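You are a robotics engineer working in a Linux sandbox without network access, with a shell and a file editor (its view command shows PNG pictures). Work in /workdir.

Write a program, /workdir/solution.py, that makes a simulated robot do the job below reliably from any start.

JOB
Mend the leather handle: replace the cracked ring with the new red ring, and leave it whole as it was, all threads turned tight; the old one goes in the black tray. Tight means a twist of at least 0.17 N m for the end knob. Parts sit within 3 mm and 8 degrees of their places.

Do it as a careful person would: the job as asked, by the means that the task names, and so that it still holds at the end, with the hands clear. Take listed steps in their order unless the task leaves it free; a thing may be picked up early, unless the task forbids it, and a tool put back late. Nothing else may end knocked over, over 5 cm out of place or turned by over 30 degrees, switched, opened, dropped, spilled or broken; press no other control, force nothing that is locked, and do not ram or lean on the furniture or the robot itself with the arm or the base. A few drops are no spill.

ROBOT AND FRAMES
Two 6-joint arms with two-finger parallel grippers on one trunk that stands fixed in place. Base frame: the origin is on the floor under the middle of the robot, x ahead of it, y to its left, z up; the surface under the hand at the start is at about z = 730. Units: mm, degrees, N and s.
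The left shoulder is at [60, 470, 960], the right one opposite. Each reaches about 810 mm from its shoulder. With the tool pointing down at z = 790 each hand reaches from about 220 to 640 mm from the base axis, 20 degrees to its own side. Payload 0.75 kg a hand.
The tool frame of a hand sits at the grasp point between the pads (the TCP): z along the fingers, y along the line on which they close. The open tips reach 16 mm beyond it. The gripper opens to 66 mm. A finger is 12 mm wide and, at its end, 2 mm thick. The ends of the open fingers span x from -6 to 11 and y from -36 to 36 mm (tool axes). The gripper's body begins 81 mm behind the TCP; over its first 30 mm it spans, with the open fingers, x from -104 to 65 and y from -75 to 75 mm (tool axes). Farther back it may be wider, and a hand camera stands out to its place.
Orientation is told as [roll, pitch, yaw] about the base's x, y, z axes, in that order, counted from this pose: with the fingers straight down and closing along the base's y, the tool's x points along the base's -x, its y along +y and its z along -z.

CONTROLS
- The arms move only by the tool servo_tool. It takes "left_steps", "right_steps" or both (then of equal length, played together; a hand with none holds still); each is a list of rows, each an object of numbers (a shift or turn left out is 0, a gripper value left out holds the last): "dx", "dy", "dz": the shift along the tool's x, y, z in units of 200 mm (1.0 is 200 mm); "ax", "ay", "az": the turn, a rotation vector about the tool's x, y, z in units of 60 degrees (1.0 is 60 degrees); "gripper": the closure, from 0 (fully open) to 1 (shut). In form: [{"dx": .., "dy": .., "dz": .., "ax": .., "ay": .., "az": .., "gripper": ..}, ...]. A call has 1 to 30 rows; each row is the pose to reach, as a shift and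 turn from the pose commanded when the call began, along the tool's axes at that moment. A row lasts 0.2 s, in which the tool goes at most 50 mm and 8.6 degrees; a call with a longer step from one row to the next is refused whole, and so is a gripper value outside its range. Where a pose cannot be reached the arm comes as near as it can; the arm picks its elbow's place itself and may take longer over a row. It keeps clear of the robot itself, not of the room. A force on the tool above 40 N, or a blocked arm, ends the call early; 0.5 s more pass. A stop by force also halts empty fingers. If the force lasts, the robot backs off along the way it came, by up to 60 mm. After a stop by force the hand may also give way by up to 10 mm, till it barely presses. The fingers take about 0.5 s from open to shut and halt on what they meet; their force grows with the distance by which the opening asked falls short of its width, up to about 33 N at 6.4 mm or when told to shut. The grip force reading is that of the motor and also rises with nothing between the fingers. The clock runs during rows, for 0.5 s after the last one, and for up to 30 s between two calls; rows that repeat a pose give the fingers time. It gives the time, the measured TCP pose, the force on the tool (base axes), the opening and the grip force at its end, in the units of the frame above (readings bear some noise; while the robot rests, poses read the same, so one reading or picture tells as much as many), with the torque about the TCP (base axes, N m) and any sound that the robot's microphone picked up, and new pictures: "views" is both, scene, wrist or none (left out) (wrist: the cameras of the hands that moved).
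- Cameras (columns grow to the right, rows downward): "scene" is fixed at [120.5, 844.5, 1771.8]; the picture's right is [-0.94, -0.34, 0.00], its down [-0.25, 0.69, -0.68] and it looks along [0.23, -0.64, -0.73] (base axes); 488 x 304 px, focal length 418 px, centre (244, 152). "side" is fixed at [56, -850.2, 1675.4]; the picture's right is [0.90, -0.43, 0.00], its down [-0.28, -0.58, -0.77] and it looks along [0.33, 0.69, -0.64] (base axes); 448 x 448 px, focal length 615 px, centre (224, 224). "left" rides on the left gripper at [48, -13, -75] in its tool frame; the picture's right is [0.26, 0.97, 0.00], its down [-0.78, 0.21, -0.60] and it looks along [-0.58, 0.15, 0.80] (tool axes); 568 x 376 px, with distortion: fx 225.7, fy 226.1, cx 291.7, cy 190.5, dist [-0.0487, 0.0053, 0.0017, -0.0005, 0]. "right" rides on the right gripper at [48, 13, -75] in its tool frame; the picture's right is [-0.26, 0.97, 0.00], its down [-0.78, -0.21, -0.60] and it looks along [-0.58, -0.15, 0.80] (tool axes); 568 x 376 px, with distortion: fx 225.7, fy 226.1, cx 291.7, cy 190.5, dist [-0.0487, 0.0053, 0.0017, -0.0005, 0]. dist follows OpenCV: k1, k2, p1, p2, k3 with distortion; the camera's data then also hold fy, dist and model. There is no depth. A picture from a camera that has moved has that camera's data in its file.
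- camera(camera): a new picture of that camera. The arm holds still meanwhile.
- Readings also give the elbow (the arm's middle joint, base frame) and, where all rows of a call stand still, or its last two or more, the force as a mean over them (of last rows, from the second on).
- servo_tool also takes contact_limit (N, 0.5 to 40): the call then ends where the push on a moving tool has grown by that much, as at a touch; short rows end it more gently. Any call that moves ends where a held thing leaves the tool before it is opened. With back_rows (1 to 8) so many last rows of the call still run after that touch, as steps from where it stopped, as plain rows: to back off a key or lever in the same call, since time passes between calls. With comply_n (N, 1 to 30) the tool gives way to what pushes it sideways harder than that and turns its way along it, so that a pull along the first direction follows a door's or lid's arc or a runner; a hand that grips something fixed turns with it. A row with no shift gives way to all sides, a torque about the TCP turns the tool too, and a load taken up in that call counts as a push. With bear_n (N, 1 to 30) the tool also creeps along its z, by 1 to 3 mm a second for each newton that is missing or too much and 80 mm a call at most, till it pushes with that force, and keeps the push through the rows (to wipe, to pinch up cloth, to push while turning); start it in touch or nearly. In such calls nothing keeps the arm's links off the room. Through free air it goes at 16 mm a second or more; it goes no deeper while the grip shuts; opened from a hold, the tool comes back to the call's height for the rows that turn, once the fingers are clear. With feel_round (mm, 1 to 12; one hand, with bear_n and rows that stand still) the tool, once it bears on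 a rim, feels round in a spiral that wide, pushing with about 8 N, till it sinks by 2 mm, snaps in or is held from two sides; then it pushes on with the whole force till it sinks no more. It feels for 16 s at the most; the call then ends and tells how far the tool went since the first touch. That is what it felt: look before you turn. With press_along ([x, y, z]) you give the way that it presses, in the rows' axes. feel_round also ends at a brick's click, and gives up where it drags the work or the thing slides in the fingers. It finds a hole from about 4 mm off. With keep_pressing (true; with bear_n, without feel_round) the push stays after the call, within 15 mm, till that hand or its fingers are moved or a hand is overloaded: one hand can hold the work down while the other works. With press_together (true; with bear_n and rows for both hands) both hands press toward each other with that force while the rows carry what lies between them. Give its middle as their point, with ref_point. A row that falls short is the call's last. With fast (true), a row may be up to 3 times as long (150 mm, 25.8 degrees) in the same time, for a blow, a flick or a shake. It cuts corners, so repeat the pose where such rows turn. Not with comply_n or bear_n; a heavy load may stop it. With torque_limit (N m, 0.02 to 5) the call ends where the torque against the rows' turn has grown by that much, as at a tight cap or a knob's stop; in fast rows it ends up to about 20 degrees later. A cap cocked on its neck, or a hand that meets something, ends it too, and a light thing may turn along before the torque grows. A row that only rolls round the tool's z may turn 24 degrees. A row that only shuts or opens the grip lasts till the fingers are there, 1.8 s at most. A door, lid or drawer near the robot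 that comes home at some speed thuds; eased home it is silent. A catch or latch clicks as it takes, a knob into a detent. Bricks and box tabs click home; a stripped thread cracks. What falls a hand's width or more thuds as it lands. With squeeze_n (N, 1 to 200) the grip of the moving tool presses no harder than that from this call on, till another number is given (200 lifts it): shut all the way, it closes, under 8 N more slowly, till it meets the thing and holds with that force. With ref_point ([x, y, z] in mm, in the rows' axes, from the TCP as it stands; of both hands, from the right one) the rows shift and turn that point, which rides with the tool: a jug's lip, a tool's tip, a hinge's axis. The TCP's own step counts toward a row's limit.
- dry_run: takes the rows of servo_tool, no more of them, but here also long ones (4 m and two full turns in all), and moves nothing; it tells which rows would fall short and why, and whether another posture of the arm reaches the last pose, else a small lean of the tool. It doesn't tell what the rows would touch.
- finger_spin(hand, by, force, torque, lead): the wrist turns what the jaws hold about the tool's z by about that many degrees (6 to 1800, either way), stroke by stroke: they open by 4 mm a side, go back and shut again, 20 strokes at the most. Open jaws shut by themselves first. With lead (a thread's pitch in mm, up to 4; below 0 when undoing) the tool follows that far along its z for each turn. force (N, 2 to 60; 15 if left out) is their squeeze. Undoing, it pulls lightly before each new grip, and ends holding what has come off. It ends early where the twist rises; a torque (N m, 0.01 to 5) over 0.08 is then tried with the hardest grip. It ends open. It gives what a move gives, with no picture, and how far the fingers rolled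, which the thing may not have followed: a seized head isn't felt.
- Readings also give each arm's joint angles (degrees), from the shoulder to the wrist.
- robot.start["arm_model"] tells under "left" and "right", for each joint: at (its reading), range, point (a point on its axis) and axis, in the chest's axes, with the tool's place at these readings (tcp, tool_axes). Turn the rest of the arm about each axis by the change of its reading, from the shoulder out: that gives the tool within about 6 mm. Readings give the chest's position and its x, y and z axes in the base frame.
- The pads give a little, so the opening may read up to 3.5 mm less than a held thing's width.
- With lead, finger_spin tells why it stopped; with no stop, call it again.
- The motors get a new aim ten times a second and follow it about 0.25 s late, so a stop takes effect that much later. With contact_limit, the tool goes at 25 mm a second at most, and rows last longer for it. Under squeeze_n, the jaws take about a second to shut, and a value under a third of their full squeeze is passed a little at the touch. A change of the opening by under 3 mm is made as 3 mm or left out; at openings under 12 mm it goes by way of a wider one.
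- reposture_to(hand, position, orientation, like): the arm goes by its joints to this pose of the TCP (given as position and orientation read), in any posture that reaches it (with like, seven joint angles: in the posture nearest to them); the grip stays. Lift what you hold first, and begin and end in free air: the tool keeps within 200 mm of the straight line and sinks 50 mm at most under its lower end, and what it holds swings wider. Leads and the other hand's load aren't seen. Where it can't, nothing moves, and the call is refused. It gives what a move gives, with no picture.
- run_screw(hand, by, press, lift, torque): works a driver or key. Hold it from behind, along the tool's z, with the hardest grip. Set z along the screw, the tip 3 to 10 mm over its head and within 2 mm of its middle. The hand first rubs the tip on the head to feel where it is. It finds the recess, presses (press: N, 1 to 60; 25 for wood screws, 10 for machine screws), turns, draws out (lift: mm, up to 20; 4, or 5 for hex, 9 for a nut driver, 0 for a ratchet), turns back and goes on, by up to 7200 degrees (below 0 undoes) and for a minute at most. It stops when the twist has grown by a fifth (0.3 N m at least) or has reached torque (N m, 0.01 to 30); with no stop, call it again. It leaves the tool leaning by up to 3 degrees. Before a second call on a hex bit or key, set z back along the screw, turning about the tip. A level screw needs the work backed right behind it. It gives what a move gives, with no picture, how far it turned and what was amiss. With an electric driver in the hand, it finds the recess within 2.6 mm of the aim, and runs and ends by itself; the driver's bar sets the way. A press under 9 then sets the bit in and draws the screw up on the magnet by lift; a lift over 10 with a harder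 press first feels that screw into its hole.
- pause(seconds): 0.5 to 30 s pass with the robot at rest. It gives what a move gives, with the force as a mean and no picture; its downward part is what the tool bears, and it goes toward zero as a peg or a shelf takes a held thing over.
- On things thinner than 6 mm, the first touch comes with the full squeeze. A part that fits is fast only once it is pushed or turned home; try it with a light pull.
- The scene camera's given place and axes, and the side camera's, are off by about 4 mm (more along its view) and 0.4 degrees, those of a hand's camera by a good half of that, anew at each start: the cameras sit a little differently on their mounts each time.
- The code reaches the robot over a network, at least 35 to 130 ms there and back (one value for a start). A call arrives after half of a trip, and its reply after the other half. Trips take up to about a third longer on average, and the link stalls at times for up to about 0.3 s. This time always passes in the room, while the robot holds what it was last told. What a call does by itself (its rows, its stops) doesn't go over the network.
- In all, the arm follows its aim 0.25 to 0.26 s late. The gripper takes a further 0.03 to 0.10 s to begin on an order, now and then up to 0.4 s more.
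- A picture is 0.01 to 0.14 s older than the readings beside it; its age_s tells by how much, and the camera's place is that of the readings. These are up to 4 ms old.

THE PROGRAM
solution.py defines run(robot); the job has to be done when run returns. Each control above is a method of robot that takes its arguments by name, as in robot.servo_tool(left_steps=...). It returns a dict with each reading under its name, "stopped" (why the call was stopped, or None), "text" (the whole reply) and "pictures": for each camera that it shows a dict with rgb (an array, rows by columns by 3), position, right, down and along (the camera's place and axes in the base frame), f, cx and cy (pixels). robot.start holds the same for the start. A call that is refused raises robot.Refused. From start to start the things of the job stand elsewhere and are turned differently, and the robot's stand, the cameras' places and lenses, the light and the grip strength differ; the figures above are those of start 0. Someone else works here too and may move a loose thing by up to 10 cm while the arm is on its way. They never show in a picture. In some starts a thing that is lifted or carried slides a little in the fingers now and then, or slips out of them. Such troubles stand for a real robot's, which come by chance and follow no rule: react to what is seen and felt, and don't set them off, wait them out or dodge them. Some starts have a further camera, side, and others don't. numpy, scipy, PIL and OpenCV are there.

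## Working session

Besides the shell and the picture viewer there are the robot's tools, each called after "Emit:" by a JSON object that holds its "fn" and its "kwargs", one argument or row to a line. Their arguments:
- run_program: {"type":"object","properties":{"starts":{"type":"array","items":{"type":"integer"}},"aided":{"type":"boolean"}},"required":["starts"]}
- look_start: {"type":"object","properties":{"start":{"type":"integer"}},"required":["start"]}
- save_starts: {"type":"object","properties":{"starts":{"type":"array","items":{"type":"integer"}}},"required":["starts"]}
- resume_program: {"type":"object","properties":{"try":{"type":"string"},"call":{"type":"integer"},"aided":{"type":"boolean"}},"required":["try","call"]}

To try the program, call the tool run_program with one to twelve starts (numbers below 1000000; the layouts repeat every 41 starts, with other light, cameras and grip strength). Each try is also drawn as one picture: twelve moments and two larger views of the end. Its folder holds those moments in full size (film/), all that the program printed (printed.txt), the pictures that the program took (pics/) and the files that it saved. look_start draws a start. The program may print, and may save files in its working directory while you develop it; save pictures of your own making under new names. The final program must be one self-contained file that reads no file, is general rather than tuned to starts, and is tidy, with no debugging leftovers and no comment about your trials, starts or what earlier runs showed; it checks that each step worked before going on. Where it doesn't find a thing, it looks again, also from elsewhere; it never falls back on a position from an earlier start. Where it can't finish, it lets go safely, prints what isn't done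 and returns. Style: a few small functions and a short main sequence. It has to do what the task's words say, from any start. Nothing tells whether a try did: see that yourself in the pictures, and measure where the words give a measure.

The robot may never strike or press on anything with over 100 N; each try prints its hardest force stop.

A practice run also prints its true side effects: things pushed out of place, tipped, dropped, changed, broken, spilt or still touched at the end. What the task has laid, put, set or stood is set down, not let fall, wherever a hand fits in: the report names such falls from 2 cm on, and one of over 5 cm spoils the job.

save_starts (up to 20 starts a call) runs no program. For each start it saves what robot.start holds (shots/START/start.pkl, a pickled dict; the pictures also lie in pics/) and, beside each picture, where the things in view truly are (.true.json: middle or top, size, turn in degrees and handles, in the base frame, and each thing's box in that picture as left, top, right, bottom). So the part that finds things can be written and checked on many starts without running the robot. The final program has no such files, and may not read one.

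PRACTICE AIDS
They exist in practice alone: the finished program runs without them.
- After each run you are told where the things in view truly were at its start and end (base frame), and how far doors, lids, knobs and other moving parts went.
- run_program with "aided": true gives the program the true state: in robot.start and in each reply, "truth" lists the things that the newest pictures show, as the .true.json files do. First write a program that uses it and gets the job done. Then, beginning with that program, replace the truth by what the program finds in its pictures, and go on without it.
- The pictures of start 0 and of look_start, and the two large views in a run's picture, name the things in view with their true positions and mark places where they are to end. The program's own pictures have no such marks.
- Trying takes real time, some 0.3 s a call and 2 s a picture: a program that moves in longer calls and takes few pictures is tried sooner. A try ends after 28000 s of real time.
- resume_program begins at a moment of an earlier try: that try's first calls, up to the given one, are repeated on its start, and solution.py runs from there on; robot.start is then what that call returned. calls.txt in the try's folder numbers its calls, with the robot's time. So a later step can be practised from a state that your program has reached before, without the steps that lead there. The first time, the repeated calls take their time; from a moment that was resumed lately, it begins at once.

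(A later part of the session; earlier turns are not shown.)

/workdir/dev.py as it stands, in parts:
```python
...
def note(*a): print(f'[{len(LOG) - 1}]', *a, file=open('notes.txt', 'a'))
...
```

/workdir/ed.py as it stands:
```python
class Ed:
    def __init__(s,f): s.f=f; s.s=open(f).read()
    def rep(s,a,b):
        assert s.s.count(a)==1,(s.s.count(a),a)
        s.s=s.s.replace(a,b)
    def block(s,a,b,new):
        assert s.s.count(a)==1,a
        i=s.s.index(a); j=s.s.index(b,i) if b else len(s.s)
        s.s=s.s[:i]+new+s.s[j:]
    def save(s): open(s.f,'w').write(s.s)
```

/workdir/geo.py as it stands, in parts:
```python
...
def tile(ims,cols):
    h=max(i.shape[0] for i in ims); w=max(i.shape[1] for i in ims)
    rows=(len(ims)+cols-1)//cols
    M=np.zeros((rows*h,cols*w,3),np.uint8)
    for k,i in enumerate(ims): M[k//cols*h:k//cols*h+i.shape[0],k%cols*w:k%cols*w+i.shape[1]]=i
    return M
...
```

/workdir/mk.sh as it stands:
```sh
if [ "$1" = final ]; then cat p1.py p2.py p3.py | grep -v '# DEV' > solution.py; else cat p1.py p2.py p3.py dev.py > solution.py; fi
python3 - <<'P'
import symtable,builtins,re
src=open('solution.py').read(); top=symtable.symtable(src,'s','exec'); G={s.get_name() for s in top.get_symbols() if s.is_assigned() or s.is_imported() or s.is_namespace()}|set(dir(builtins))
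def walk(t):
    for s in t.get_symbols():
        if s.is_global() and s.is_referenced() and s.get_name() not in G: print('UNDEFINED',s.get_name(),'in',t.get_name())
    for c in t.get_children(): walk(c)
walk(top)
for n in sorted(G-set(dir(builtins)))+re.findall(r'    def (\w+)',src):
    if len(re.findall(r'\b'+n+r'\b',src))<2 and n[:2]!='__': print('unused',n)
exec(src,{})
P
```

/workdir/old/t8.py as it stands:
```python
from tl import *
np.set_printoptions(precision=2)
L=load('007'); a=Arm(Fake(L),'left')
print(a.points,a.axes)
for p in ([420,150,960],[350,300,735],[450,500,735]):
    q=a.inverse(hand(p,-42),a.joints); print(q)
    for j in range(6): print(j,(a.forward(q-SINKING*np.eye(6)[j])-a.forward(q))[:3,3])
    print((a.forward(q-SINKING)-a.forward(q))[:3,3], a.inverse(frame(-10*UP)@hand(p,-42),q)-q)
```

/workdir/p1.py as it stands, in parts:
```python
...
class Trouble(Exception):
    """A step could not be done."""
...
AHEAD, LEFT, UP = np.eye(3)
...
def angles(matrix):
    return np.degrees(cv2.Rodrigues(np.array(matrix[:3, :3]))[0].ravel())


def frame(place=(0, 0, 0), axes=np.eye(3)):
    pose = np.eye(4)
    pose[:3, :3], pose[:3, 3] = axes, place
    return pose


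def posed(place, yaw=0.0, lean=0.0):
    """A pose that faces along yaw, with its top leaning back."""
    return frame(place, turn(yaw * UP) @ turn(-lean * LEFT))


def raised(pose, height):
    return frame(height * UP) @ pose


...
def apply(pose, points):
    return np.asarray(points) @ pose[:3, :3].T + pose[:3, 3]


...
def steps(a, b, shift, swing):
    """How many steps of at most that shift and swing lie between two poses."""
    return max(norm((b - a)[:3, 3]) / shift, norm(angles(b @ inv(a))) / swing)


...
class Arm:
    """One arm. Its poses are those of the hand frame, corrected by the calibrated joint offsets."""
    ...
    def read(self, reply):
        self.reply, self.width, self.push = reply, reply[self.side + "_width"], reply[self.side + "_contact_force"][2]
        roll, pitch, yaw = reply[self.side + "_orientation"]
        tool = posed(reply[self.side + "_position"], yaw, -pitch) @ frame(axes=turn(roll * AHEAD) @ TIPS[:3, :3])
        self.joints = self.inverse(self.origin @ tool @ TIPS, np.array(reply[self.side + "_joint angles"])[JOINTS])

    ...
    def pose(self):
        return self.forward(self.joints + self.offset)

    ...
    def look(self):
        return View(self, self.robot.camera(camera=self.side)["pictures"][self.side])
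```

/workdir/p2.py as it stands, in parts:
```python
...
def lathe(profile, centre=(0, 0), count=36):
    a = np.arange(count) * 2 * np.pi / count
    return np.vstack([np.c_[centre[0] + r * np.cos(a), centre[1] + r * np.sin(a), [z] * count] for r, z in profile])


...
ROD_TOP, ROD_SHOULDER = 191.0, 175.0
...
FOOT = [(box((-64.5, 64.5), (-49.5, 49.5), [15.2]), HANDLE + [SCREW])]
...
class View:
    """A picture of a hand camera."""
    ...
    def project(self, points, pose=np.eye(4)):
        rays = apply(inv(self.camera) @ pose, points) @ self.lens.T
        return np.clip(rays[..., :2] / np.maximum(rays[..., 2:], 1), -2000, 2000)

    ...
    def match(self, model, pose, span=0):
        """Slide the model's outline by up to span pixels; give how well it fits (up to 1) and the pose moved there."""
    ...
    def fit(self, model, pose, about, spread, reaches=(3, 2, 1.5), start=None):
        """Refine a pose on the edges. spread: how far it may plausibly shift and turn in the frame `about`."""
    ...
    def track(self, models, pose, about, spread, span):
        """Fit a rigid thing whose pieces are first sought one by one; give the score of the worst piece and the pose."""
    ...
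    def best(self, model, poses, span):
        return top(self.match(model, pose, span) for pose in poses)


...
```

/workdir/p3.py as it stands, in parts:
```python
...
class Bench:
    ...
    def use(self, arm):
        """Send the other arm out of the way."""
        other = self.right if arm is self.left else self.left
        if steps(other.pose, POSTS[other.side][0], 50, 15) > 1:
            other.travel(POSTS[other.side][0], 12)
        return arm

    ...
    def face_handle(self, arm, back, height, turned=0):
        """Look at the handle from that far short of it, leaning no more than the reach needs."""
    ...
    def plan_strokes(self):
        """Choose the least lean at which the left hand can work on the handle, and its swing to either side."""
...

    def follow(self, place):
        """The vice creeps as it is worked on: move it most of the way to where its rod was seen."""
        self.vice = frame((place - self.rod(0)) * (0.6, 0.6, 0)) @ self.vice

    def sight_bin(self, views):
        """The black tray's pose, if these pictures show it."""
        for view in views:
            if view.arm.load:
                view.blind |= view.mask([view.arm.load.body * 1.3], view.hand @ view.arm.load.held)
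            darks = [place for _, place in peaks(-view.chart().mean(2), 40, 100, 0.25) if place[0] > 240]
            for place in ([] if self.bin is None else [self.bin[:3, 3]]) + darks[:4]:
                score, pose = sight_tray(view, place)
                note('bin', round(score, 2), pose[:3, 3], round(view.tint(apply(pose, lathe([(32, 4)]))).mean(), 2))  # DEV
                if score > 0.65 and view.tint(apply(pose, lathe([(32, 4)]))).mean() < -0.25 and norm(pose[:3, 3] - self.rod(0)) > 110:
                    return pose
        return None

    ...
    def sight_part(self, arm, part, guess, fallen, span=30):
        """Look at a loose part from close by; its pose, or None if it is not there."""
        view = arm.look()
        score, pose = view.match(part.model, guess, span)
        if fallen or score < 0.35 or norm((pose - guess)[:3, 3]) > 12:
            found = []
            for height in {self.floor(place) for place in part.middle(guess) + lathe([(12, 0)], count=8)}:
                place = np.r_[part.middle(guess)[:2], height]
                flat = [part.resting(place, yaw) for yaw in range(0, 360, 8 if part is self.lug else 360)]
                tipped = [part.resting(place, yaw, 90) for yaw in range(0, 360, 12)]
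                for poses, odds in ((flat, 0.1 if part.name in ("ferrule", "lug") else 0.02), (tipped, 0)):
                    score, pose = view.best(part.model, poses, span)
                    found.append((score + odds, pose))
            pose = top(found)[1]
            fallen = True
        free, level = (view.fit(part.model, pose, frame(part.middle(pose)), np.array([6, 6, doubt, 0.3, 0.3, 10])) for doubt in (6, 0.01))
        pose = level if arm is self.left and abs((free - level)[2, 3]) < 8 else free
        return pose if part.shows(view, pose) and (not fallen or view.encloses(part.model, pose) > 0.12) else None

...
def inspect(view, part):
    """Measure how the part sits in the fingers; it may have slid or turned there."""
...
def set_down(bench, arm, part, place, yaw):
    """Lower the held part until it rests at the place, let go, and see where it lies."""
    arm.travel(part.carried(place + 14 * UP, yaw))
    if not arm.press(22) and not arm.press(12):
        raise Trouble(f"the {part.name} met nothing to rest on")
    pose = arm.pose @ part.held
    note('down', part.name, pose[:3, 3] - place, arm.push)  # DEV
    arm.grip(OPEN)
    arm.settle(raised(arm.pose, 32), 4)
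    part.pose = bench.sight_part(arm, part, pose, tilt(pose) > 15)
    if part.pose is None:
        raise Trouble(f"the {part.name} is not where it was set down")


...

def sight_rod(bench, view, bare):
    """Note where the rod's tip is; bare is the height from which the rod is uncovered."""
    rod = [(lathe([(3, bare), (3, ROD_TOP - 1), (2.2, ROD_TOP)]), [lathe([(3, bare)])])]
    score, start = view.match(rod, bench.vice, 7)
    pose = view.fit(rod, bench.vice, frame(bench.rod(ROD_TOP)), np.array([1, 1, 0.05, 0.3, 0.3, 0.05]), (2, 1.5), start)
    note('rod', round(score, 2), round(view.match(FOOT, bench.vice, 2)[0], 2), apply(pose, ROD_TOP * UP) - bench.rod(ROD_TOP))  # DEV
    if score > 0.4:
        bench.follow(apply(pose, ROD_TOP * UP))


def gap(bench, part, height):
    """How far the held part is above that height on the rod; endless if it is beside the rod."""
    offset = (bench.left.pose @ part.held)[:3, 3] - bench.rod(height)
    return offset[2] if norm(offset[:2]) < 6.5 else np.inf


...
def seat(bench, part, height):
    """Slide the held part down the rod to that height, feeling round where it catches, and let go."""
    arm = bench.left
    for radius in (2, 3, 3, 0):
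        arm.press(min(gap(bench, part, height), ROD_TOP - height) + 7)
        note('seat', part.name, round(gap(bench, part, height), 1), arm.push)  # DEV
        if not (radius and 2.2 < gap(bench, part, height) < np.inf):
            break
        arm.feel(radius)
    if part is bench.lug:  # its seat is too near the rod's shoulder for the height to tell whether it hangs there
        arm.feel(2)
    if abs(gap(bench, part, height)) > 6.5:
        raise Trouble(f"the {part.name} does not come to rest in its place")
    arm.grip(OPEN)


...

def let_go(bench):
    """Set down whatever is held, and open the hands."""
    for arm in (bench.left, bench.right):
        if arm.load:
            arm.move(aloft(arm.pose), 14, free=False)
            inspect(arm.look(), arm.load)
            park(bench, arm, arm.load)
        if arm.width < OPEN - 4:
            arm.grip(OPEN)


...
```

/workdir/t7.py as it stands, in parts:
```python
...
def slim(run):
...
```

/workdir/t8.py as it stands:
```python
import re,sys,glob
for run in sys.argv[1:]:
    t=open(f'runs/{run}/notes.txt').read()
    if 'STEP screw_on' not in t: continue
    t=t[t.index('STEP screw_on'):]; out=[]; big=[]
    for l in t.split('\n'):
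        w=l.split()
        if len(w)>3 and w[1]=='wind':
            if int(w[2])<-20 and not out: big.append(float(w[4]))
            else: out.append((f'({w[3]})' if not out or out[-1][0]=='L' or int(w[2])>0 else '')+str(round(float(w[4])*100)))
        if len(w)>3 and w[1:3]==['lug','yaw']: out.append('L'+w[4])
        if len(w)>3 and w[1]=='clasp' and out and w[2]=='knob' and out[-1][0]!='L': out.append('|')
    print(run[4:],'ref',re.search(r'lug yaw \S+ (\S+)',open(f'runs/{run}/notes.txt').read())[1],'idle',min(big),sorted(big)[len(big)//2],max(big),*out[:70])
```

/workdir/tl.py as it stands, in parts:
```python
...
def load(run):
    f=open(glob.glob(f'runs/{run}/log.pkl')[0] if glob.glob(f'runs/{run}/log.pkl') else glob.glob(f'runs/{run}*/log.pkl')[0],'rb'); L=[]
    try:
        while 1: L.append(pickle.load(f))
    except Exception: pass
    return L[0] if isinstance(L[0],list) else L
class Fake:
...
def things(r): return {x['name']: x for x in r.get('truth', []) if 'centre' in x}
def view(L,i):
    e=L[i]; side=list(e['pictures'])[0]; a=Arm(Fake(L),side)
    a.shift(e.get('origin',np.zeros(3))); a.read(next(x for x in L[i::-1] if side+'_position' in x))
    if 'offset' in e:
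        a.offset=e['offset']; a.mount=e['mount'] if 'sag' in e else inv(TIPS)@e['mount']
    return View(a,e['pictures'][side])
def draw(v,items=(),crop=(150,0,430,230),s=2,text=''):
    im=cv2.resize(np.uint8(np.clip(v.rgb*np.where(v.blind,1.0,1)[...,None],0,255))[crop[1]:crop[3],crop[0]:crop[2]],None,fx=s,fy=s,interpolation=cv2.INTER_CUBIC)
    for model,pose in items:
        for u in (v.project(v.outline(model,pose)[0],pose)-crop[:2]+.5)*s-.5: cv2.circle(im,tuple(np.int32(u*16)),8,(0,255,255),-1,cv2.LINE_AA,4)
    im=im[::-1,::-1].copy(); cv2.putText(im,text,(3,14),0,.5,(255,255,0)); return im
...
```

```bash
cd /workdir && cat > t11.py <<'E'
from tl import *
import re
for run in sorted(os.listdir('runs')):
    if not any(run.startswith(a) for a in sys.argv[1:]): continue
    L=load(run); mv=[];dt=[]; sag=0; last=None; V=[]
    for i,e in enumerate(L):
        if e['call']=='reposture_to':
            s=e['side']; mv.append(norm(np.array(e[s+'_position'])-L[i-1][s+'_position'])); dt.append(e['time']-L[i-1]['time'])
        if 'sag' in e and i>40 and np.abs(e['sag']).max()>sag: sag=np.abs(e['sag']).max(); si=i
        t=things(e).get('handle vice')
        if t:
            c=np.r_[t['centre'][:2],t['yaw']]
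            if last is not None and np.abs(c-last).max()>1.5: V.append(f"{i}:{e['where'].split('<')[-2]}{(c-last).astype(int)}"); last=c
            if last is None: last=c
    N=open(f'runs/{run}/notes.txt').read()
    print(run[4:],f'relax {len(mv)} mv{max(mv):.1f} dt{max(dt):.1f} sag{sag:.1f}@{si}','thr',len(re.findall(r'\] thread',N)),'felt',len(re.findall(r'\] felt',N)),'feels',sum(e['where'].startswith('send<feel') for e in L),'sp',re.findall(r'spares (....)',N),*V)
E
python3 t11.py 017; grep -B8 -A5 "TROUBLE" runs/017_start5/notes.txt | cut -c1-170; for r in 5 21 1; do grep -A7 "take_off \['cracked" runs/017_start$r/notes.txt | cut -c1-120; done; python3 t8.py 017_start5 017_start21 017_start1
```

```text
start1 relax 65 mv1.8 dt1.0 sag1.8@207 thr 11 felt 10 feels 15 sp ['0.70']
start21 relax 45 mv2.7 dt0.9 sag3.3@269 thr 8 felt 0 feels 2 sp ['0.74'] 580:tighten[-2  0 -1]
start5 relax 42 mv1.6 dt0.8 sag1.7@42 thr 8 felt 1 feels 4 sp ['0.75'] 564:screw_on[-2  0  0] 630:tighten[-1 -1 -2]
[435] rod 0.77 0.1 [-0.1  0.2 -0. ]
[443] thread ferrule [-1.5  0.2 -7.5] 2.3
[447] seat ferrule 0.8 -0.8
[448] STEP put_on ['lug'] 876.9
[450] lug shows 0.72 0.59 [0.41, 1.11] [395.7 192.1 732.5] 0
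[452] lug shows 0.65 0.43 [0.35, 0.86] [394.3 191.8 732.5] 0
[454] lug shows 0.7 0.55 [0.32, 0.8] [394.1 191.9 732.5] 0
[455] clasp lug 12.2 [-2.3  1.7 -3.5]
[455] TROUBLE the fingers missed the lug
[456] STEP put_on ['lug'] 888.3
[459] lug yaw 0.43 -125.2 [-1.8  1.9 -0. ]
[461] lug yaw 0.42 -124.7 [-1.6  1.9 -0. ]
[470] leads lug [(0.8, [398.0, 190.0]), (0.8, [398.0, 188.0]), (0.54, [398.0, 190.0]), (0.18, [422.0, 180.0]), (0.1, [458.0, -12.0]), (0.09, [422.0, 178.0])]
[472] lug shows 0.86 0.74 [0.4, 1.09] [401.5 189.2 730. ] 0
[275] STEP take_off ['cracked ring'] 516.0
[280] cracked ring shows 0.71 0.44 [0.21, 0.01] [436.4  23.1 827.7] 0
[283] cracked ring shows 0.69 0.4 [0.18, 0.0] [436.1  23.2 826.4] 0
[285] cracked ring shows 0.66 0.26 [0.2, 0.01] [436.5  23.7 825.8] 0
[287] clasp cracked ring 24.1 [-4.  -0.  -5.7]
[291] bin 0.96 [ 445.7 -278.7  729. ] -0.9
[293] bin 0.91 [ 445.4 -279.4  730.5] -0.76
[298] down cracked ring [4.7 0.4 3.5] 4.0
[251] STEP take_off ['cracked ring'] 491.2
[255] cracked ring shows 0.74 0.57 [0.18, 0.04] [367.9   4.2 830.1] 0
[258] cracked ring shows 0.67 0.38 [0.16, -0.0] [367.5   4.3 829.2] 0
[260] cracked ring shows 0.66 0.32 [0.18, 0.03] [367.3   4.2 828.5] 0
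[262] clasp cracked ring 24.2 [-3.1 -0.6 -4.9]
[265] bin 0.94 [ 396.2 -292.8  730.7] -0.96
[267] bin 0.74 [ 394.7 -293.   734.5] -0.82
[272] down cracked ring [ 5.3 -2.4 -0. ] 7.3
[186] STEP take_off ['cracked ring'] 409.5
[192] cracked ring shows 0.71 0.55 [0.22, 0.04] [368.1  62.1 829.1] 0
[194] cracked ring shows 0.64 0.28 [0.2, 0.06] [368.7  62.4 829.1] 0
[197] cracked ring shows 0.61 0.15 [0.3, 0.16] [369.   62.6 828.8] 0
[199] clasp cracked ring 24.6 [-4.6  0.1 -5.8]
[203] bin 0.95 [ 414.9 -233.   731.1] -1.03
[205] bin 0.88 [ 413.1 -237.5  733.3] -1.02
[210] down cracked ring [5.7 3.3 2.5] 7.1
start5 ref -1.3 idle -0.02 -0.01 0.08 (1440)17 | -4 | 11 | -1 | 11 | -6 | 0 | 1 | 5 | -4 | -3 | 7 | 1 | 10 | -4 L-0.6 (51)-7 -3 -1 -4 15 17 14 19 30 36 L-1.6
start21 ref -1.7 idle -0.03 0.05 0.08 (1440)3 | 5 | 2 | 7 | 3 | 3 | -6 | -3 | 10 | 6 | -1 L-5.7 L-5.9 L-0.4 (52)3 2 0 4 3 2 6 -3 6 6 13 16 11 16 20 27 30 32 L-2.8
start1 ref -1.8 idle 0.03 0.07 0.14 L-5.9 L-6.3 L-0.5 (53)8 9 10 7 8 7 5 8 9 14 15 21 24 29 38 35 L-2.0
```

```bash
cd /workdir && for r in runs/015* runs/017*; do echo $r $(grep -E "\] down" $r/notes.txt | sed -E 's/.*down ([a-z]{3}).* (-?[0-9.]+) ?\] (.*)/\1 \2/') '|' $(grep -E "\] seat" $r/notes.txt | sed -E 's/.*seat ([a-z]{3})[a-z ]* (-?[0-9.]+) (.*)/\1 \2/'); done;  grep -E "inspect|thread|felt|rod " runs/017_start1/notes.txt | sed -E 's/array//g; s/ +/ /g; s/, \(\[[^]]*\]\)\)/)/g' | cut -c1-130;  grep -E "offsets|survey" runs/017_start1/notes.txt | cut -c1-200
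```

```text
runs/015_start10 kno 0.4 lug 1.3 fer 0.3 bro -1.7 upp 0.5 gre 0.5 low -0.2 cra 0.7 cra 2.8 kno 1.5 | red -0.4 low 70.1 low -1.2 gre 0.6 upp 1.1 bro -2.1 fer -0.4 lug 2.0 kno 71.6 [479] seat knob inf 1.9 [481] seat knob inf 0.1 [483] seat knob inf -0.2 kno 0.9
runs/015_start16 kno 0.5 lug 0.8 fer 0.6 bro 1.6 upp 0.5 gre 1.4 low 1. cra 0.4 cra 1.4 fer -0.9 | red -0.7 low 0.1 gre 2.2 upp 0.1 bro 1.4 fer -1.2 lug 1.7 kno -0.9
runs/015_start4 kno -0.2 lug -0.1 fer -0.1 bro -0.1 upp -0.7 gre -0.4 low 0.3 cra -0.4 cra 1.2 | red 82.7 red -0.4 low 0.3 gre 56.0 gre -0.1 upp 40.7 upp -0.3 bro 0.3 fer 0.2 lug -0.3 kno 0.1
runs/015_start5 kno 0.6 lug 1.6 fer 1.6 bro 0.7 upp 0.9 gre 1.3 low 0.9 cra 2.7 gre 4.7 upp 3.8 bro 2.4 bro 3. bro 3.1 bro 2.6 bro 4.1 bro 3.9 bro 3.9 | red -1.7 low 0.0 gre 53.0 gre -1.3 upp -2.7
runs/017_start1 kno 4. lug 2.1 fer 1.2 bro 1.3 upp 1.6 gre 1. low 1.6 cra 2.5 | red -2.1 low 68.6 low -0.2 gre 0.1 upp 41.4 upp 40.7 upp 0.0 bro 0.2 fer -0.3 lug 3.9 lug 1.0 kno 1.6
runs/017_start21 kno 1.2 lug 1. fer 0.7 bro 0.2 upp 0.1 gre 0.3 low 0.1 cra -0. | red -0.7 low 0.6 gre 0.3 upp 40.6 upp -0.3 bro -0.1 fer 0.1 lug -0.2 kno 0.7
runs/017_start5 kno 0.8 lug 2.5 fer 1. bro 1.2 upp 1.5 gre 0.4 low 1.7 cra 3.5 | red 81.1 red -1.7 low -1.7 gre -0.9 upp -3.0 bro -3.0 fer 0.8 lug 3.4 lug -1.8 kno -0.3
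[227] inspect red ring [-0. -0. -6.9] (0.9, ([0.6, 0.1, 0. ])) (0.9, ([ 0.3, -0. , 0.9]))
[227] rod 0.56 0.82 [-3.4 0.9 -0. ]
[237] thread red ring [-0.4 -1.1 -2.2] 1.7
[239] felt red ring [ 3.1 -1.4 -78. ] -0.2
[252] inspect lower cream ring [-0.3 0. -4.2] (0.92, ([ 0.4, -0.1, -0. ])) (0.92, ([ 0.5, -0.2, -0.1]))
[252] rod 0.57 0.83 [-1.4 0.7 -0. ]
[260] thread lower cream ring [-0.8 2.3 -0.1] -0.2
[262] felt lower cream ring [ 3.5 -2.5 -16.3] 5.2
[278] inspect green ring [-0.8 -0. -3.9] (0.86, ([ 0.1, -0.3, -0. ])) (0.88, ([ 0.8, -0.1, -1. ]))
[278] rod 0.47 0.82 [-0.6 -0.5 -0. ]
[283] thread green ring [-0.8 0.5 0. ] 0.1
[285] felt green ring [-0.8 -1.1 -0.2] 2.6
[290] inspect green ring [-0.7 -0.3 -3.9] (0.83, ([ 0., 0., -0.])) (0.89, ([ 0.7, 0.2, -1. ]))
[290] rod 0.48 0.79 [-0.4 0.5 -0. ]
[298] thread green ring [-1.5 1. 0.1] -0.7
[300] felt green ring [ 3.9 -0.8 -70. ] -1.3
[312] inspect upper cream ring [-0.4 0. -4.1] (0.91, ([ 0.2, -0.2, -0. ])) (0.92, ([ 0.5, -0.1, -0.4]))
[312] rod 0.71 0.83 [-0.2 0.3 -0. ]
[319] thread upper cream ring [-1. 0.5 0.4] -0.9
[321] felt upper cream ring [ 3.8 -2. -16.4] -0.3
[340] inspect brown ring [ 0.2 -0. -3.2] (0.9, ([-0.1, -0.4, -0. ])) (0.89, ([ 0.8, -0.1, -1.4]))
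[340] rod 0.49 0.83 [ 2.8 -1.7 0. ]
[347] thread brown ring [ 0.2 -0.2 0.4] 1.2
[349] felt brown ring [ 2.6 -0.9 -42.7] 3.9
[359] inspect ferrule [-0.1 0. -2.6] (0.62, ([-0.3, -0.2, 0. ])) (0.64, ([ 2.6, 0.3, -3.6]))
[359] rod 0.67 0.81 [ 1.9 -0.8 0. ]
[366] thread ferrule [-1.6 0.2 -0.4] 0.9
[368] felt ferrule [ 1. -0.8 -29.7] -0.5
[379] inspect lug [ 0.6 -0. -1.5] (0.74, ([ 0. , -0.4, -0. ])) (0.78, ([ 0.1, -0.4, -0.4]))
[379] rod 0.77 0.75 [ 3.4 -0.4 0. ]
[381] thread lug [ 1.3 0.4 -9.1] 0.4
[401] inspect knob [-1. -0. -4.1] (0.88, ([ 0.8, -0.4, -0. ])) (0.9, ([ 1.7, -0. , -2.4]))
[401] rod 0.86 0.85 [-0. -0.7 0. ]
[409] thread knob [-0.6 0.1 -2.4] -0.9
[411] felt knob [ 0. -0.4 -2. ] -2.2
[414] inspect knob [-0.2 -0.4 -4.1] (0.84, ([-0.6, -0.2, -0. ])) (0.86, ([ 0.1, 0.1, -1.1]))
[414] rod 0.83 0.85 [ 0. -0.6 0. ]
[421] thread knob [ 0.2 -1.3 3.8] -1.6
[423] felt knob [-0.8 0.1 -2.7] -7.6
[426] inspect knob [-0.8 -0.6 -4.1] (0.84, ([ 0.1, 0.3, -0. ])) (0.87, ([ 0.9, 0.6, -2.3]))
[426] rod 0.83 0.85 [0.5 0.1 0. ]
[433] thread knob [-0.8 0.2 -2.8] 0.6
[435] felt knob [-0.7 -0.3 -3.4] -2.8
[0] STEP survey [] 0.0
[21] offsets [-0.   0.3 -0.4 -0.5  0.3 -0.9] 6 [[-1.6, 0.3, 0.7], [-0.7, -1.4, 1.2], [-0.3, 0.2, 1.0], [1.4, 1.0, 0.9], [-1.2, 0.4, -0.1], [0.2, 0.4, -0.5]]
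[37] offsets [ 0.1 -0.5 -0.  -2.3  1.8 -0.3] 3 [[1.2, 0.9, -3.9], [-0.3, -1.3, -1.2], [1.2, 2.8, 1.4]]
[37] survey [373.3  68.3 730. ] -96.7857791284733 [(array([336., 338., 734.]), 0), (array([339.2, 347.9, 730. ]), 100), (array([ 408.9, -235.9,  727.7]), 78)] 0 110
```

```bash
cd /workdir && n=$(grep "down knob" runs/017_start1/notes.txt | sed -E 's/\[([0-9]+)\].*/\1/'); python3 tl.py 017_start1 $((n-10)) $((n+1)) | cut -c1-125; python3 tl.py 017_start1 418 423 | cut -c1-125; cat > t6.py <<'E'
import tl
from tl import *
tl.note=lambda *a:None
L=load('017_start1'); ims=[]
for i in (227,278,340,379):
    e=L[i]; v=view(L,i); bare=e['part']['seat']; rod=[(lathe([(3, bare), (3, ROD_TOP - 1), (2.2, ROD_TOP)]), [lathe([(3, bare)])])]
    c=v.project(apply(e['vice'],185*UP)).astype(int)
    ims.append(draw(v,[(rod,e['vice'])],(c[0]-35,max(c[1]-50,0),c[0]+35,c[1]+40),4))
save('v/a.png',tile(ims,4))
E
rm -f v/a.png; python3 t6.py
```

```text
91 l 216 grip<clasp<grip_on_rod [373.5  66.2 919.3] -162 F [ 3 -4  0] 0.0 w 21.3
92 l 221 move<wind<unscrew<atte [374.7  67.6 919.5] 58 err [ 1.4 -0.7 -0.5] F [ 4 -3 -1] -0.02 w 21.3
93 l 222 move<comes_off<unscrew [374.4  66.9 926.4] 58 err [-0.4 -0.7  0.9] F [-1  0 -2] -0.02 w 21.3
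94 l 223 move<comes_off<unscrew [374.4  66.5 933.5] 58 err [ 0.1 -0.5  1.1] F [ 0  1 -2] -0.06 w 21.3
95 l 225 move<comes_off<unscrew [374.4  66.7 938.2] 58 err [ 0.   0.3 -1.3] F [-1  1 -2] -0.09 w 21.3
96 l 226 move<lift_off<unscrew< [374.5  66.6 948.8] 58 err [ 0.  -0.2 -3.2] F [ 0 -1 -2] -0.09 w 21.3
97 l 233 settle<travel<set_down [374.8 248.1 749.7] -35 err [-0.6 -0.   2.8] F [0 0 0] -0.06 w 21.3
98 l 235 move<press<set_down<pa [375.6 246.9 737.9] -35 err [ 0.8 -1.1 10.2] F [1 0 3] 0.01 w 21.3 stopped in row 11 (left ha
99 l 236 relax<move<press<set_d [376.9 246.2 737.9] -35 err [ 2.1 -1.9 10.2] F [-1  2  3] 0.0 w 21.3
100 l 238 move<press<set_down<pa [378.1 245.5 737.8] -35 err [ 3.3 -2.6 10.1] F [0 1 3] -0.02 w 21.3 stopped in row 3 (left h
101 l 238 relax<move<press<set_d [379.6 244.2 737.8] -35 err [ 4.8 -3.8 10.1] F [0 0 2] -0.01 w 21.3
102 l 239 grip<set_down<park<lif [381.7 242.5 737.9] -35 F [1 0 0] 0.03 w 42.3
418 l 976 settle<thread<put_on<s [375.4  66.6 928.2] -52 err [-0.4  0.8  0.2] F [-2  3 -1] -0.07 w 21.3
419 l 978 settle<thread<put_on<s [375.4  65.4 927.3] -52 err [-0.4 -0.5 -0.7] F [ 1 -1  4] -0.05 w 21.3
420 l 979 move<press<thread<put_ [375.5  65.1 927.3] -52 err [ 0.1 -0.3 14. ] F [ 1 -1  3] -0.06 w 21.3 stopped in row 4 (lef
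421 l 980 relax<move<press<threa [375.2  65.7 928.8] -52 err [-0.3  0.3 15.5] F [-2  4 -2] -0.02 w 21.3
422 l 990 feel<thread<put_on<scr [374.2  67.2 922.2] -52 F [ 1 -1  4] 0.04 w 21.3 the left tool went since the first touch: [
423 l 991 relax<feel<thread<put_ [374.1  67.2 922.3] -52 F [-2  2 -8] -0.03 w 21.3
```

View /workdir/v/a.png

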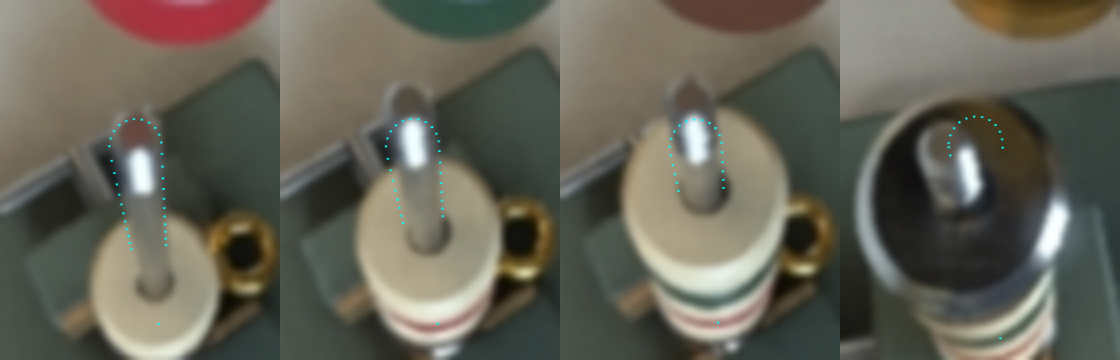

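```bash
cd /workdir && cat > t6.py <<'E'
import tl
from tl import *
tl.note=lambda *a:None
D=[]
for run in sorted(os.listdir('runs')):
    if run[:3] not in('014','015','017'): continue
    L=load(run); a=Arm(Fake(L),'left')
    for i,e in enumerate(L):
        if e['where'].startswith('look<thread'):
            j=next((k for k in range(i+1,len(L)) if L[k]['where'].startswith(('send<grip<seat','look'))),None)
            if j is None or 'seat' not in L[j]['where']: continue
            a.read(L[j-1]); a.offset=L[j]['offset']; felt=(a.pose@L[j]['part']['held'])[:2,3]
            v=view(L,i); v.arm.robot=None; v.arm.reply=None
            D.append((run,i,e['part']['name'],e['part']['seat'],e['vice'],felt,dict(vars(v),arm=vars(v.arm))))
pickle.dump(D,open('/tmp/rod.pkl','wb')); print(len(D))
E
python3 t6.py; cat > t12.py <<'E'
from tl import *
D=pickle.load(open('/tmp/rod.pkl','rb')); R=[]
for run,i,name,bare,vice,felt,d in D:
    v=View.__new__(View); vars(v).update(d); v.arm=Arm.__new__(Arm); vars(v.arm).update(d['arm'])
    rod=[(lathe([(3, bare), (3, ROD_TOP - 1), (2.2, ROD_TOP)]), [lathe([(3, bare)])])]
    r={'lug':13.3,'knob':11.3}.get(name,12.5); bv={'lug':1.9,'knob':.6}.get(name,1.2)
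    stem=[(lathe([(r-bv,bare),(r,bare-bv),(r,bare-7)]),[lathe([(r,bare-7)])])]
    circ=[(lathe([(r-bv/2,bare-bv/2)]),[])]
    o=[np.r_[vice[:2,3]-felt,1]]
    for m in (rod,rod+stem,rod+circ):
        s,st=v.match(m,vice,7); p=v.fit(m,vice,raised(frame(vice[:3,3]),ROD_TOP),np.array([1, 1, 0.05, 0.3, 0.3, 0.05]),(2,1.5),st)
        o.append(np.r_[apply(p,ROD_TOP*UP)[:2]-felt,s])
    R.append(o)
    if max(norm(x[:2]) for x in o)>2.5: print(run,i,name[:5],*[f'{x[:2]}{x[2]:.2f}' for x in o])
R=np.array(R); E=norm(R[...,:2],axis=2); print(np.percentile(E,[50,80,95],axis=0).T.round(2).tolist(),R[...,:2].mean(0))
E
python3 t12.py
```

```text
Traceback (most recent call last):
  File "/workdir/t6.py", line 14, in <module>
    D.append((run,i,e['part']['name'],e['part']['seat'],e['vice'],felt,dict(vars(v),arm=vars(v.arm))))
                                                        ~^^^^^^^^
KeyError: 'vice'
Traceback (most recent call last):
  File "/workdir/t12.py", line 2, in <module>
    D=pickle.load(open('/tmp/rod.pkl','rb')); R=[]
                  ~~~~^^^^^^^^^^^^^^^^^^^^^
FileNotFoundError: [Errno 2] No such file or directory: '/tmp/rod.pkl'
```

```bash
cd /workdir && sed -i "s/e\['vice'\],felt/next(x['vice'] for x in L[i::-1] if 'vice' in x),felt/" t6.py && python3 t6.py && python3 t12.py
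```

```text
123
014_start0 367 red r [-0.9  0.6]1.00 [-2.4  1. ]0.79 [-2.4  1. ]0.49 [-2.4  1. ]0.51
014_start0 402 green [-1.1  0.8]1.00 [-2.9  1.3]0.70 [-2.8  1.2]0.61 [-1.5  0.4]0.64
014_start0 442 brown [-1.3  0.9]1.00 [-2.9  1.2]0.76 [-2.8  1.2]0.60 [-1.2 -0. ]0.50
014_start10 356 brown [-0.8  1.4]1.00 [-1.8  1.1]0.66 [-1.8  1.1]0.39 [-3.3  2.3]0.57
014_start10 438 knob [-0.4  1.1]1.00 [-1.4  1.3]0.84 [-1.7  0.5]0.29 [-3.3  2.5]0.23
014_start2 300 red r [0.1 2.3]1.00 [-1.   2.4]0.60 [-1.   2.4]0.57 [-0.7  2.3]0.59
014_start2 340 green [-0.7  1.8]1.00 [-2.  2.]0.68 [-1.7  1.8]0.60 [-0.4  1.3]0.62
014_start2 356 upper [-0.5  2. ]1.00 [-1.7  2. ]0.78 [-0.8  1.7]0.72 [-1.7  2. ]0.59
014_start2 370 brown [-0.8  2. ]1.00 [-2.2  1.7]0.74 [-1.9  1.6]0.61 [-2.2  1.8]0.52
014_start21 380 lug [-3.1 19.5]1.00 [-2.4 19.6]0.75 [-2.7 20.2]0.81 [-3.6 19.1]0.62
014_start3 340 lug [-0.7 -2.4]1.00 [ 0.4 -1.9]0.87 [ 0.4 -1.9]0.87 [ 0.3 -2.2]0.80
014_start35 241 lower [0.1 0.9]1.00 [-3.7  1. ]0.61 [-3.7  1. ]0.61 [-1.   0.7]0.55
014_start53 376 lower [ 3.1 -1.1]1.00 [ 0.7 -1.6]0.80 [ 0.7 -1.6]0.71 [ 0.8 -1.7]0.72
014_start53 430 brown [-0.   1.4]1.00 [-2.4  1.2]0.82 [-2.3  1.1]0.68 [-1.1  0.2]0.50
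014_start53 465 lug [0.1 1.2]1.00 [-1.7  1.4]0.81 [-1.2  1.5]0.77 [-2.1  1.8]0.53
015_start10 375 brown [-1.4  1. ]1.00 [-1.3  1.1]0.78 [-1.2  1.1]0.59 [-3.4  2.7]0.55
015_start10 412 lug [-2.  -2.1]1.00 [-0.6 -1.5]0.87 [-0.7 -1.4]0.86 [-1.2 -1.9]0.67
015_start16 317 green [ 1.9 -0.2]1.00 [ 1.6 -0.1]0.72 [ 1.6 -0.1]0.64 [ 2.9 -0.5]0.62
015_start5 418 upper [-1.9  2.7]1.00 [-2.1  2.6]0.80 [-2.   2.6]0.74 [-2.   2.5]0.77
017_start1 227 red r [-1.7  1.2]1.00 [-5.1  2.1]0.56 [-5.1  2.1]0.56 [-1.9  0.9]0.62
017_start1 252 lower [-3.2  1.3]1.00 [-4.6  2.1]0.57 [-4.6  2.1]0.57 [-1.4  0.4]0.62
017_start1 290 green [-3.4  1.1]1.00 [-3.9  1.6]0.48 [-3.9  1.6]0.48 [-2.7  0.6]0.65
017_start1 312 upper [-4.6  2.1]1.00 [-4.8  2.4]0.71 [-4.8  2.4]0.71 [-4.  1.]0.43
017_start1 340 brown [-4.2  1.9]1.00 [-1.4  0.3]0.49 [-1.5  0.3]0.49 [-2.8  0.6]0.66
017_start1 359 ferru [-2.4  0.7]1.00 [-0.5 -0.1]0.67 [-0.4 -0.1]0.67 [ 0.6 -0.6]0.68
017_start1 379 lug [-4.2  0.3]1.00 [-0.8 -0.1]0.77 [-0.8 -0.1]0.77 [-1.5 -0.9]0.69
017_start21 330 green [ 0.2 -0.9]1.00 [ 0.2 -0.8]0.74 [ 0.2 -0.8]0.74 [ 1.7 -1.9]0.64
017_start5 398 upper [-2.3  1.9]1.00 [-2.2  1.9]0.80 [-1.6  1.4]0.77 [-1.2  1.1]0.76
017_start5 416 brown [-2.7  2.8]1.00 [-2.9  2.8]0.81 [-2.8  2.7]0.59 [-2.8  2.7]0.54
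017_start5 480 lug [-2.6  1.1]1.00 [-1.6  1.7]0.80 [-1.5  1.5]0.76 [-1.8  2.1]0.65
[[1.13, 2.04, 3.47], [1.07, 1.98, 3.81], [0.99, 1.92, 3.81], [1.18, 2.04, 3.2]] [[-0.1  0.6]
 [-0.7  0.5]
 [-0.6  0.5]
 [-0.5  0.5]]
```

```bash
cd /workdir && cat > t13.py <<'E'
from tl import *
for run in sorted(os.listdir('runs')):
    if not any(run.startswith(a) for a in sys.argv[1:]) or not os.path.exists(f'runs/{run}/log.pkl'): continue
    L=load(run); last={}; near={}; o=[]
    for i,e in enumerate(L):
        if 'left_position' in e:
            for k,c in last.items(): near[k]=min(near[k],*[norm(c-e[s+'_position']) for s in('left','right')])
        for k,t in things(e).items():
            if k in('cream ring','brown ring'): continue
            c=np.array(t['centre'])
            if k in last and norm(c-last[k])>8 and near[k]>45: o.append(f"{k}@{i} {e['where'].split('<')[-2]} {(c-last[k]).round()}")
            last[k]=c; p=next(x for x in L[i::-1] if 'left_position' in x); near[k]=min(norm(c-p[s+'_position']) for s in('left','right'))
    if o: print(run,*o)
E
python3 t13.py 008 012 013 014 015 017
```

```text
014_start35 spares tray@389 put_on [10.  2.  0.]
014_start5 end knob@182 unscrew [-21.  25.  -2.]
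015_start4 red ring@214 put_on [ -2. -30.   0.]
```

```bash
cd /workdir && cat > e.py <<'E'
from ed import Ed
e=Ed('p3.py')
e.block('def sight_rod(','def gap(','')
e.rep('''            view = arm.look()
            inspect(view, part)
            sight_rod(bench, view, part.seat)
''','''            inspect(arm.look(), part)
''')
e.rep('''        raise Trouble(f"the {part.name} does not come to rest in its place")
''','''        raise Trouble(f"the {part.name} does not come to rest in its place")
    bench.follow((arm.pose @ part.held)[:3, 3])
''')
e.block('    def follow(','    def sight_bin','''    def follow(self, place):
        """The vice creeps as it is worked on: move it half way to where its rod was seen or felt."""
        self.vice = frame((place - self.rod(0)) * (0.5, 0.5, 0)) @ self.vice

    def sight_vice(self):
        """Look whether the vice has been moved by more than a creep."""
        view = self.face_handle(self.use(self.left), 30, 245)
        _, pose = view.best(FOOT, [self.vice @ posed(0, yaw) for yaw in range(-40, 41, 4)], 70)
        score, pose = view.track([FOOT], pose, pose, np.array([9, 9, 0.01, 0.001, 0.001, 5]), 3)
        note('sight vice', round(score, 2), (pose - self.vice)[:3, 3], angles(pose @ inv(self.vice)))  # DEV
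        if score > 0.55 and steps(pose, self.vice, 5, 5) > 1:
            self.vice, self.eye = pose, self.eye + angles(pose @ inv(self.vice))[2]
            self.plan_strokes()

''')
e.rep('''    pose = arm.pose @ part.held
    note('down', part.name, pose[:3, 3] - place, arm.push)  # DEV
''','''    pose = arm.pose @ part.held
    note('down', part.name, pose[:3, 3] - place, arm.push)  # DEV
    pose = raised(pose, np.clip(place[2] - apply(pose, part.body)[:, 2].min(), -4, 4))
''')
e.rep('''            let_go(bench)
            note(''','''            let_go(bench)
            if bench.tries and parts:
                bench.sight_vice()
            note(''')
e.save()
E
python3 e.py; cat > t6.py <<'E'
import tl
from tl import *
from t7 import slim
for run in sorted(os.listdir('runs')):
    if run[:3] not in('015','017'): continue
    L=slim(run); i=next(i for i,e in enumerate(L) if e['where'].startswith('look<face_handle<calibrate')); e=next(e for e in L[50:] if e.get('side')=='left' and 'vice' in e)
    v=view(L,i); v.arm.offset=e['offset']; b=Bench(Fake(L)); b.use=lambda a:a; b.face_handle=lambda *a:v; b.plan_strokes=lambda:0; o=[]
    for d in (posed(0),posed((40,-50,0),20),posed((-70,30,0),-13)):
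        N=[]; tl.note=lambda *a:N.append(a)
        b.vice=e['vice']@d; b.sight_vice(); o+=[N[0][1],(b.vice-e['vice'])[:2,3] if d[0,3] else N[0][2][:2],round(angles(b.vice@inv(e['vice']))[2] if d[0,3] else N[0][3][2],1),'|']
    print(run,*o)
E
python3 t6.py
```

```text
015_start10 0.71 [ 0.  -0.1] 0.2 | 0.68 [-10.2  -0.7] 0.3 | 0.68 [-10.2  -0.7] 0.3 |
015_start16 0.84 [-1.4  0. ] 0.4 | 0.84 [-1.4  0. ] 0.4 | 0.84 [-1.4  0. ] 0.4 |
015_start4 0.84 [-0.1  0.2] 0.2 | 0.84 [-0.1  0.2] 0.1 | 0.84 [-0.1  0.2] 0.2 |
015_start5 0.77 [-0.6  0.3] 0.3 | 0.77 [-0.6  0.3] 0.2 | 0.65 [-11.4  -0.5] 0.2 |
017_start1 0.84 [-0.8  0.4] 0.2 | 0.84 [-0.8  0.4] 0.2 | 0.84 [-0.8  0.4] 0.2 |
017_start21 0.79 [-0.3  0.6] 0.4 | 0.79 [-0.3  0.6] 0.4 | 0.71 [-9.2  1.2] 0.3 |
017_start5 0.78 [-0.6  0.6] 0.2 | 0.78 [-0.6  0.6] 0.2 | 0.65 [-8.7  0.1] 0.1 |
```

```bash
cd /workdir && cat > e.py <<'E'
from ed import Ed
e=Ed('p3.py')
e.block('''        _, pose = view.best(FOOT, [self.vice @ posed(0, yaw) for yaw in range(-40''','''            self.vice, self.eye =''','''        stayed, (score, pose) = (view.best(FOOT, [self.vice @ posed(0, yaw) for yaw in range(-far, far + 1)], 2 * far) for far in (3, 35))
        note('sight vice', round(stayed[0], 2), round(score, 2), (pose - self.vice)[:3, 3], angles(pose @ inv(self.vice)))  # DEV
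        if score > max(0.5, stayed[0] + 0.12):
''')
e.save()
E
python3 e.py; sed -i 's/N\[0\]\[1\],/N[0][1:3],/; s/N\[0\]\[2\]\[:2\]/N[0][3][:2]/; s/else N\[0\]\[3\]\[2\],1/else N[0][4][2],1/; s/,20),posed((-70,30,0),-13)/,20.5),posed((-70,30,0),-13.3)/' t6.py; python3 t6.py; bash mk.sh
```

```text
015_start10 (0.72, 0.72) [-0. -0.] 1.0 | (0.04, 0.6) [-3.1  4. ] -3.5 | (0.11, 0.47) [25.7 71.7] -13.3 |
015_start16 (0.83, 0.83) [-1.2  0.5] 1.0 | (-0.02, 0.58) [ 9.4 -3.7] -1.5 | (0.11, 0.59) [-5.5 -0.2] 2.7 |
015_start4 (0.84, 0.84) [0. 0.] 0.0 | (-0.02, 0.59) [-6.2 -1.2] -3.5 | (0.08, 0.56) [-3.3 -1.9] 1.7 |
015_start5 (0.79, 0.79) [0. 0.] 0.0 | (0.02, 0.64) [-7.4  4.1] -5.5 | (0.09, 0.47) [25.2 71.9] -13.3 |
017_start1 (0.83, 0.83) [-2.   1.6] 0.0 | (0.0, 0.68) [6.3 0.2] -4.5 | (0.07, 0.59) [-3.  -1.1] 1.7 |
017_start21 (0.79, 0.79) [-1.   0.8] 0.0 | (-0.04, 0.69) [-4.8  2.6] -1.5 | (0.07, 0.52) [-12.8   6.1] 4.7 |
017_start5 (0.78, 0.78) [ 0. -0.] 0.0 | (0.03, 0.64) [-7.9  3.2] -4.5 | (0.1, 0.46) [25.1 71.9] -13.3 |
UNDEFINED scored in top
unused say
unused things
```

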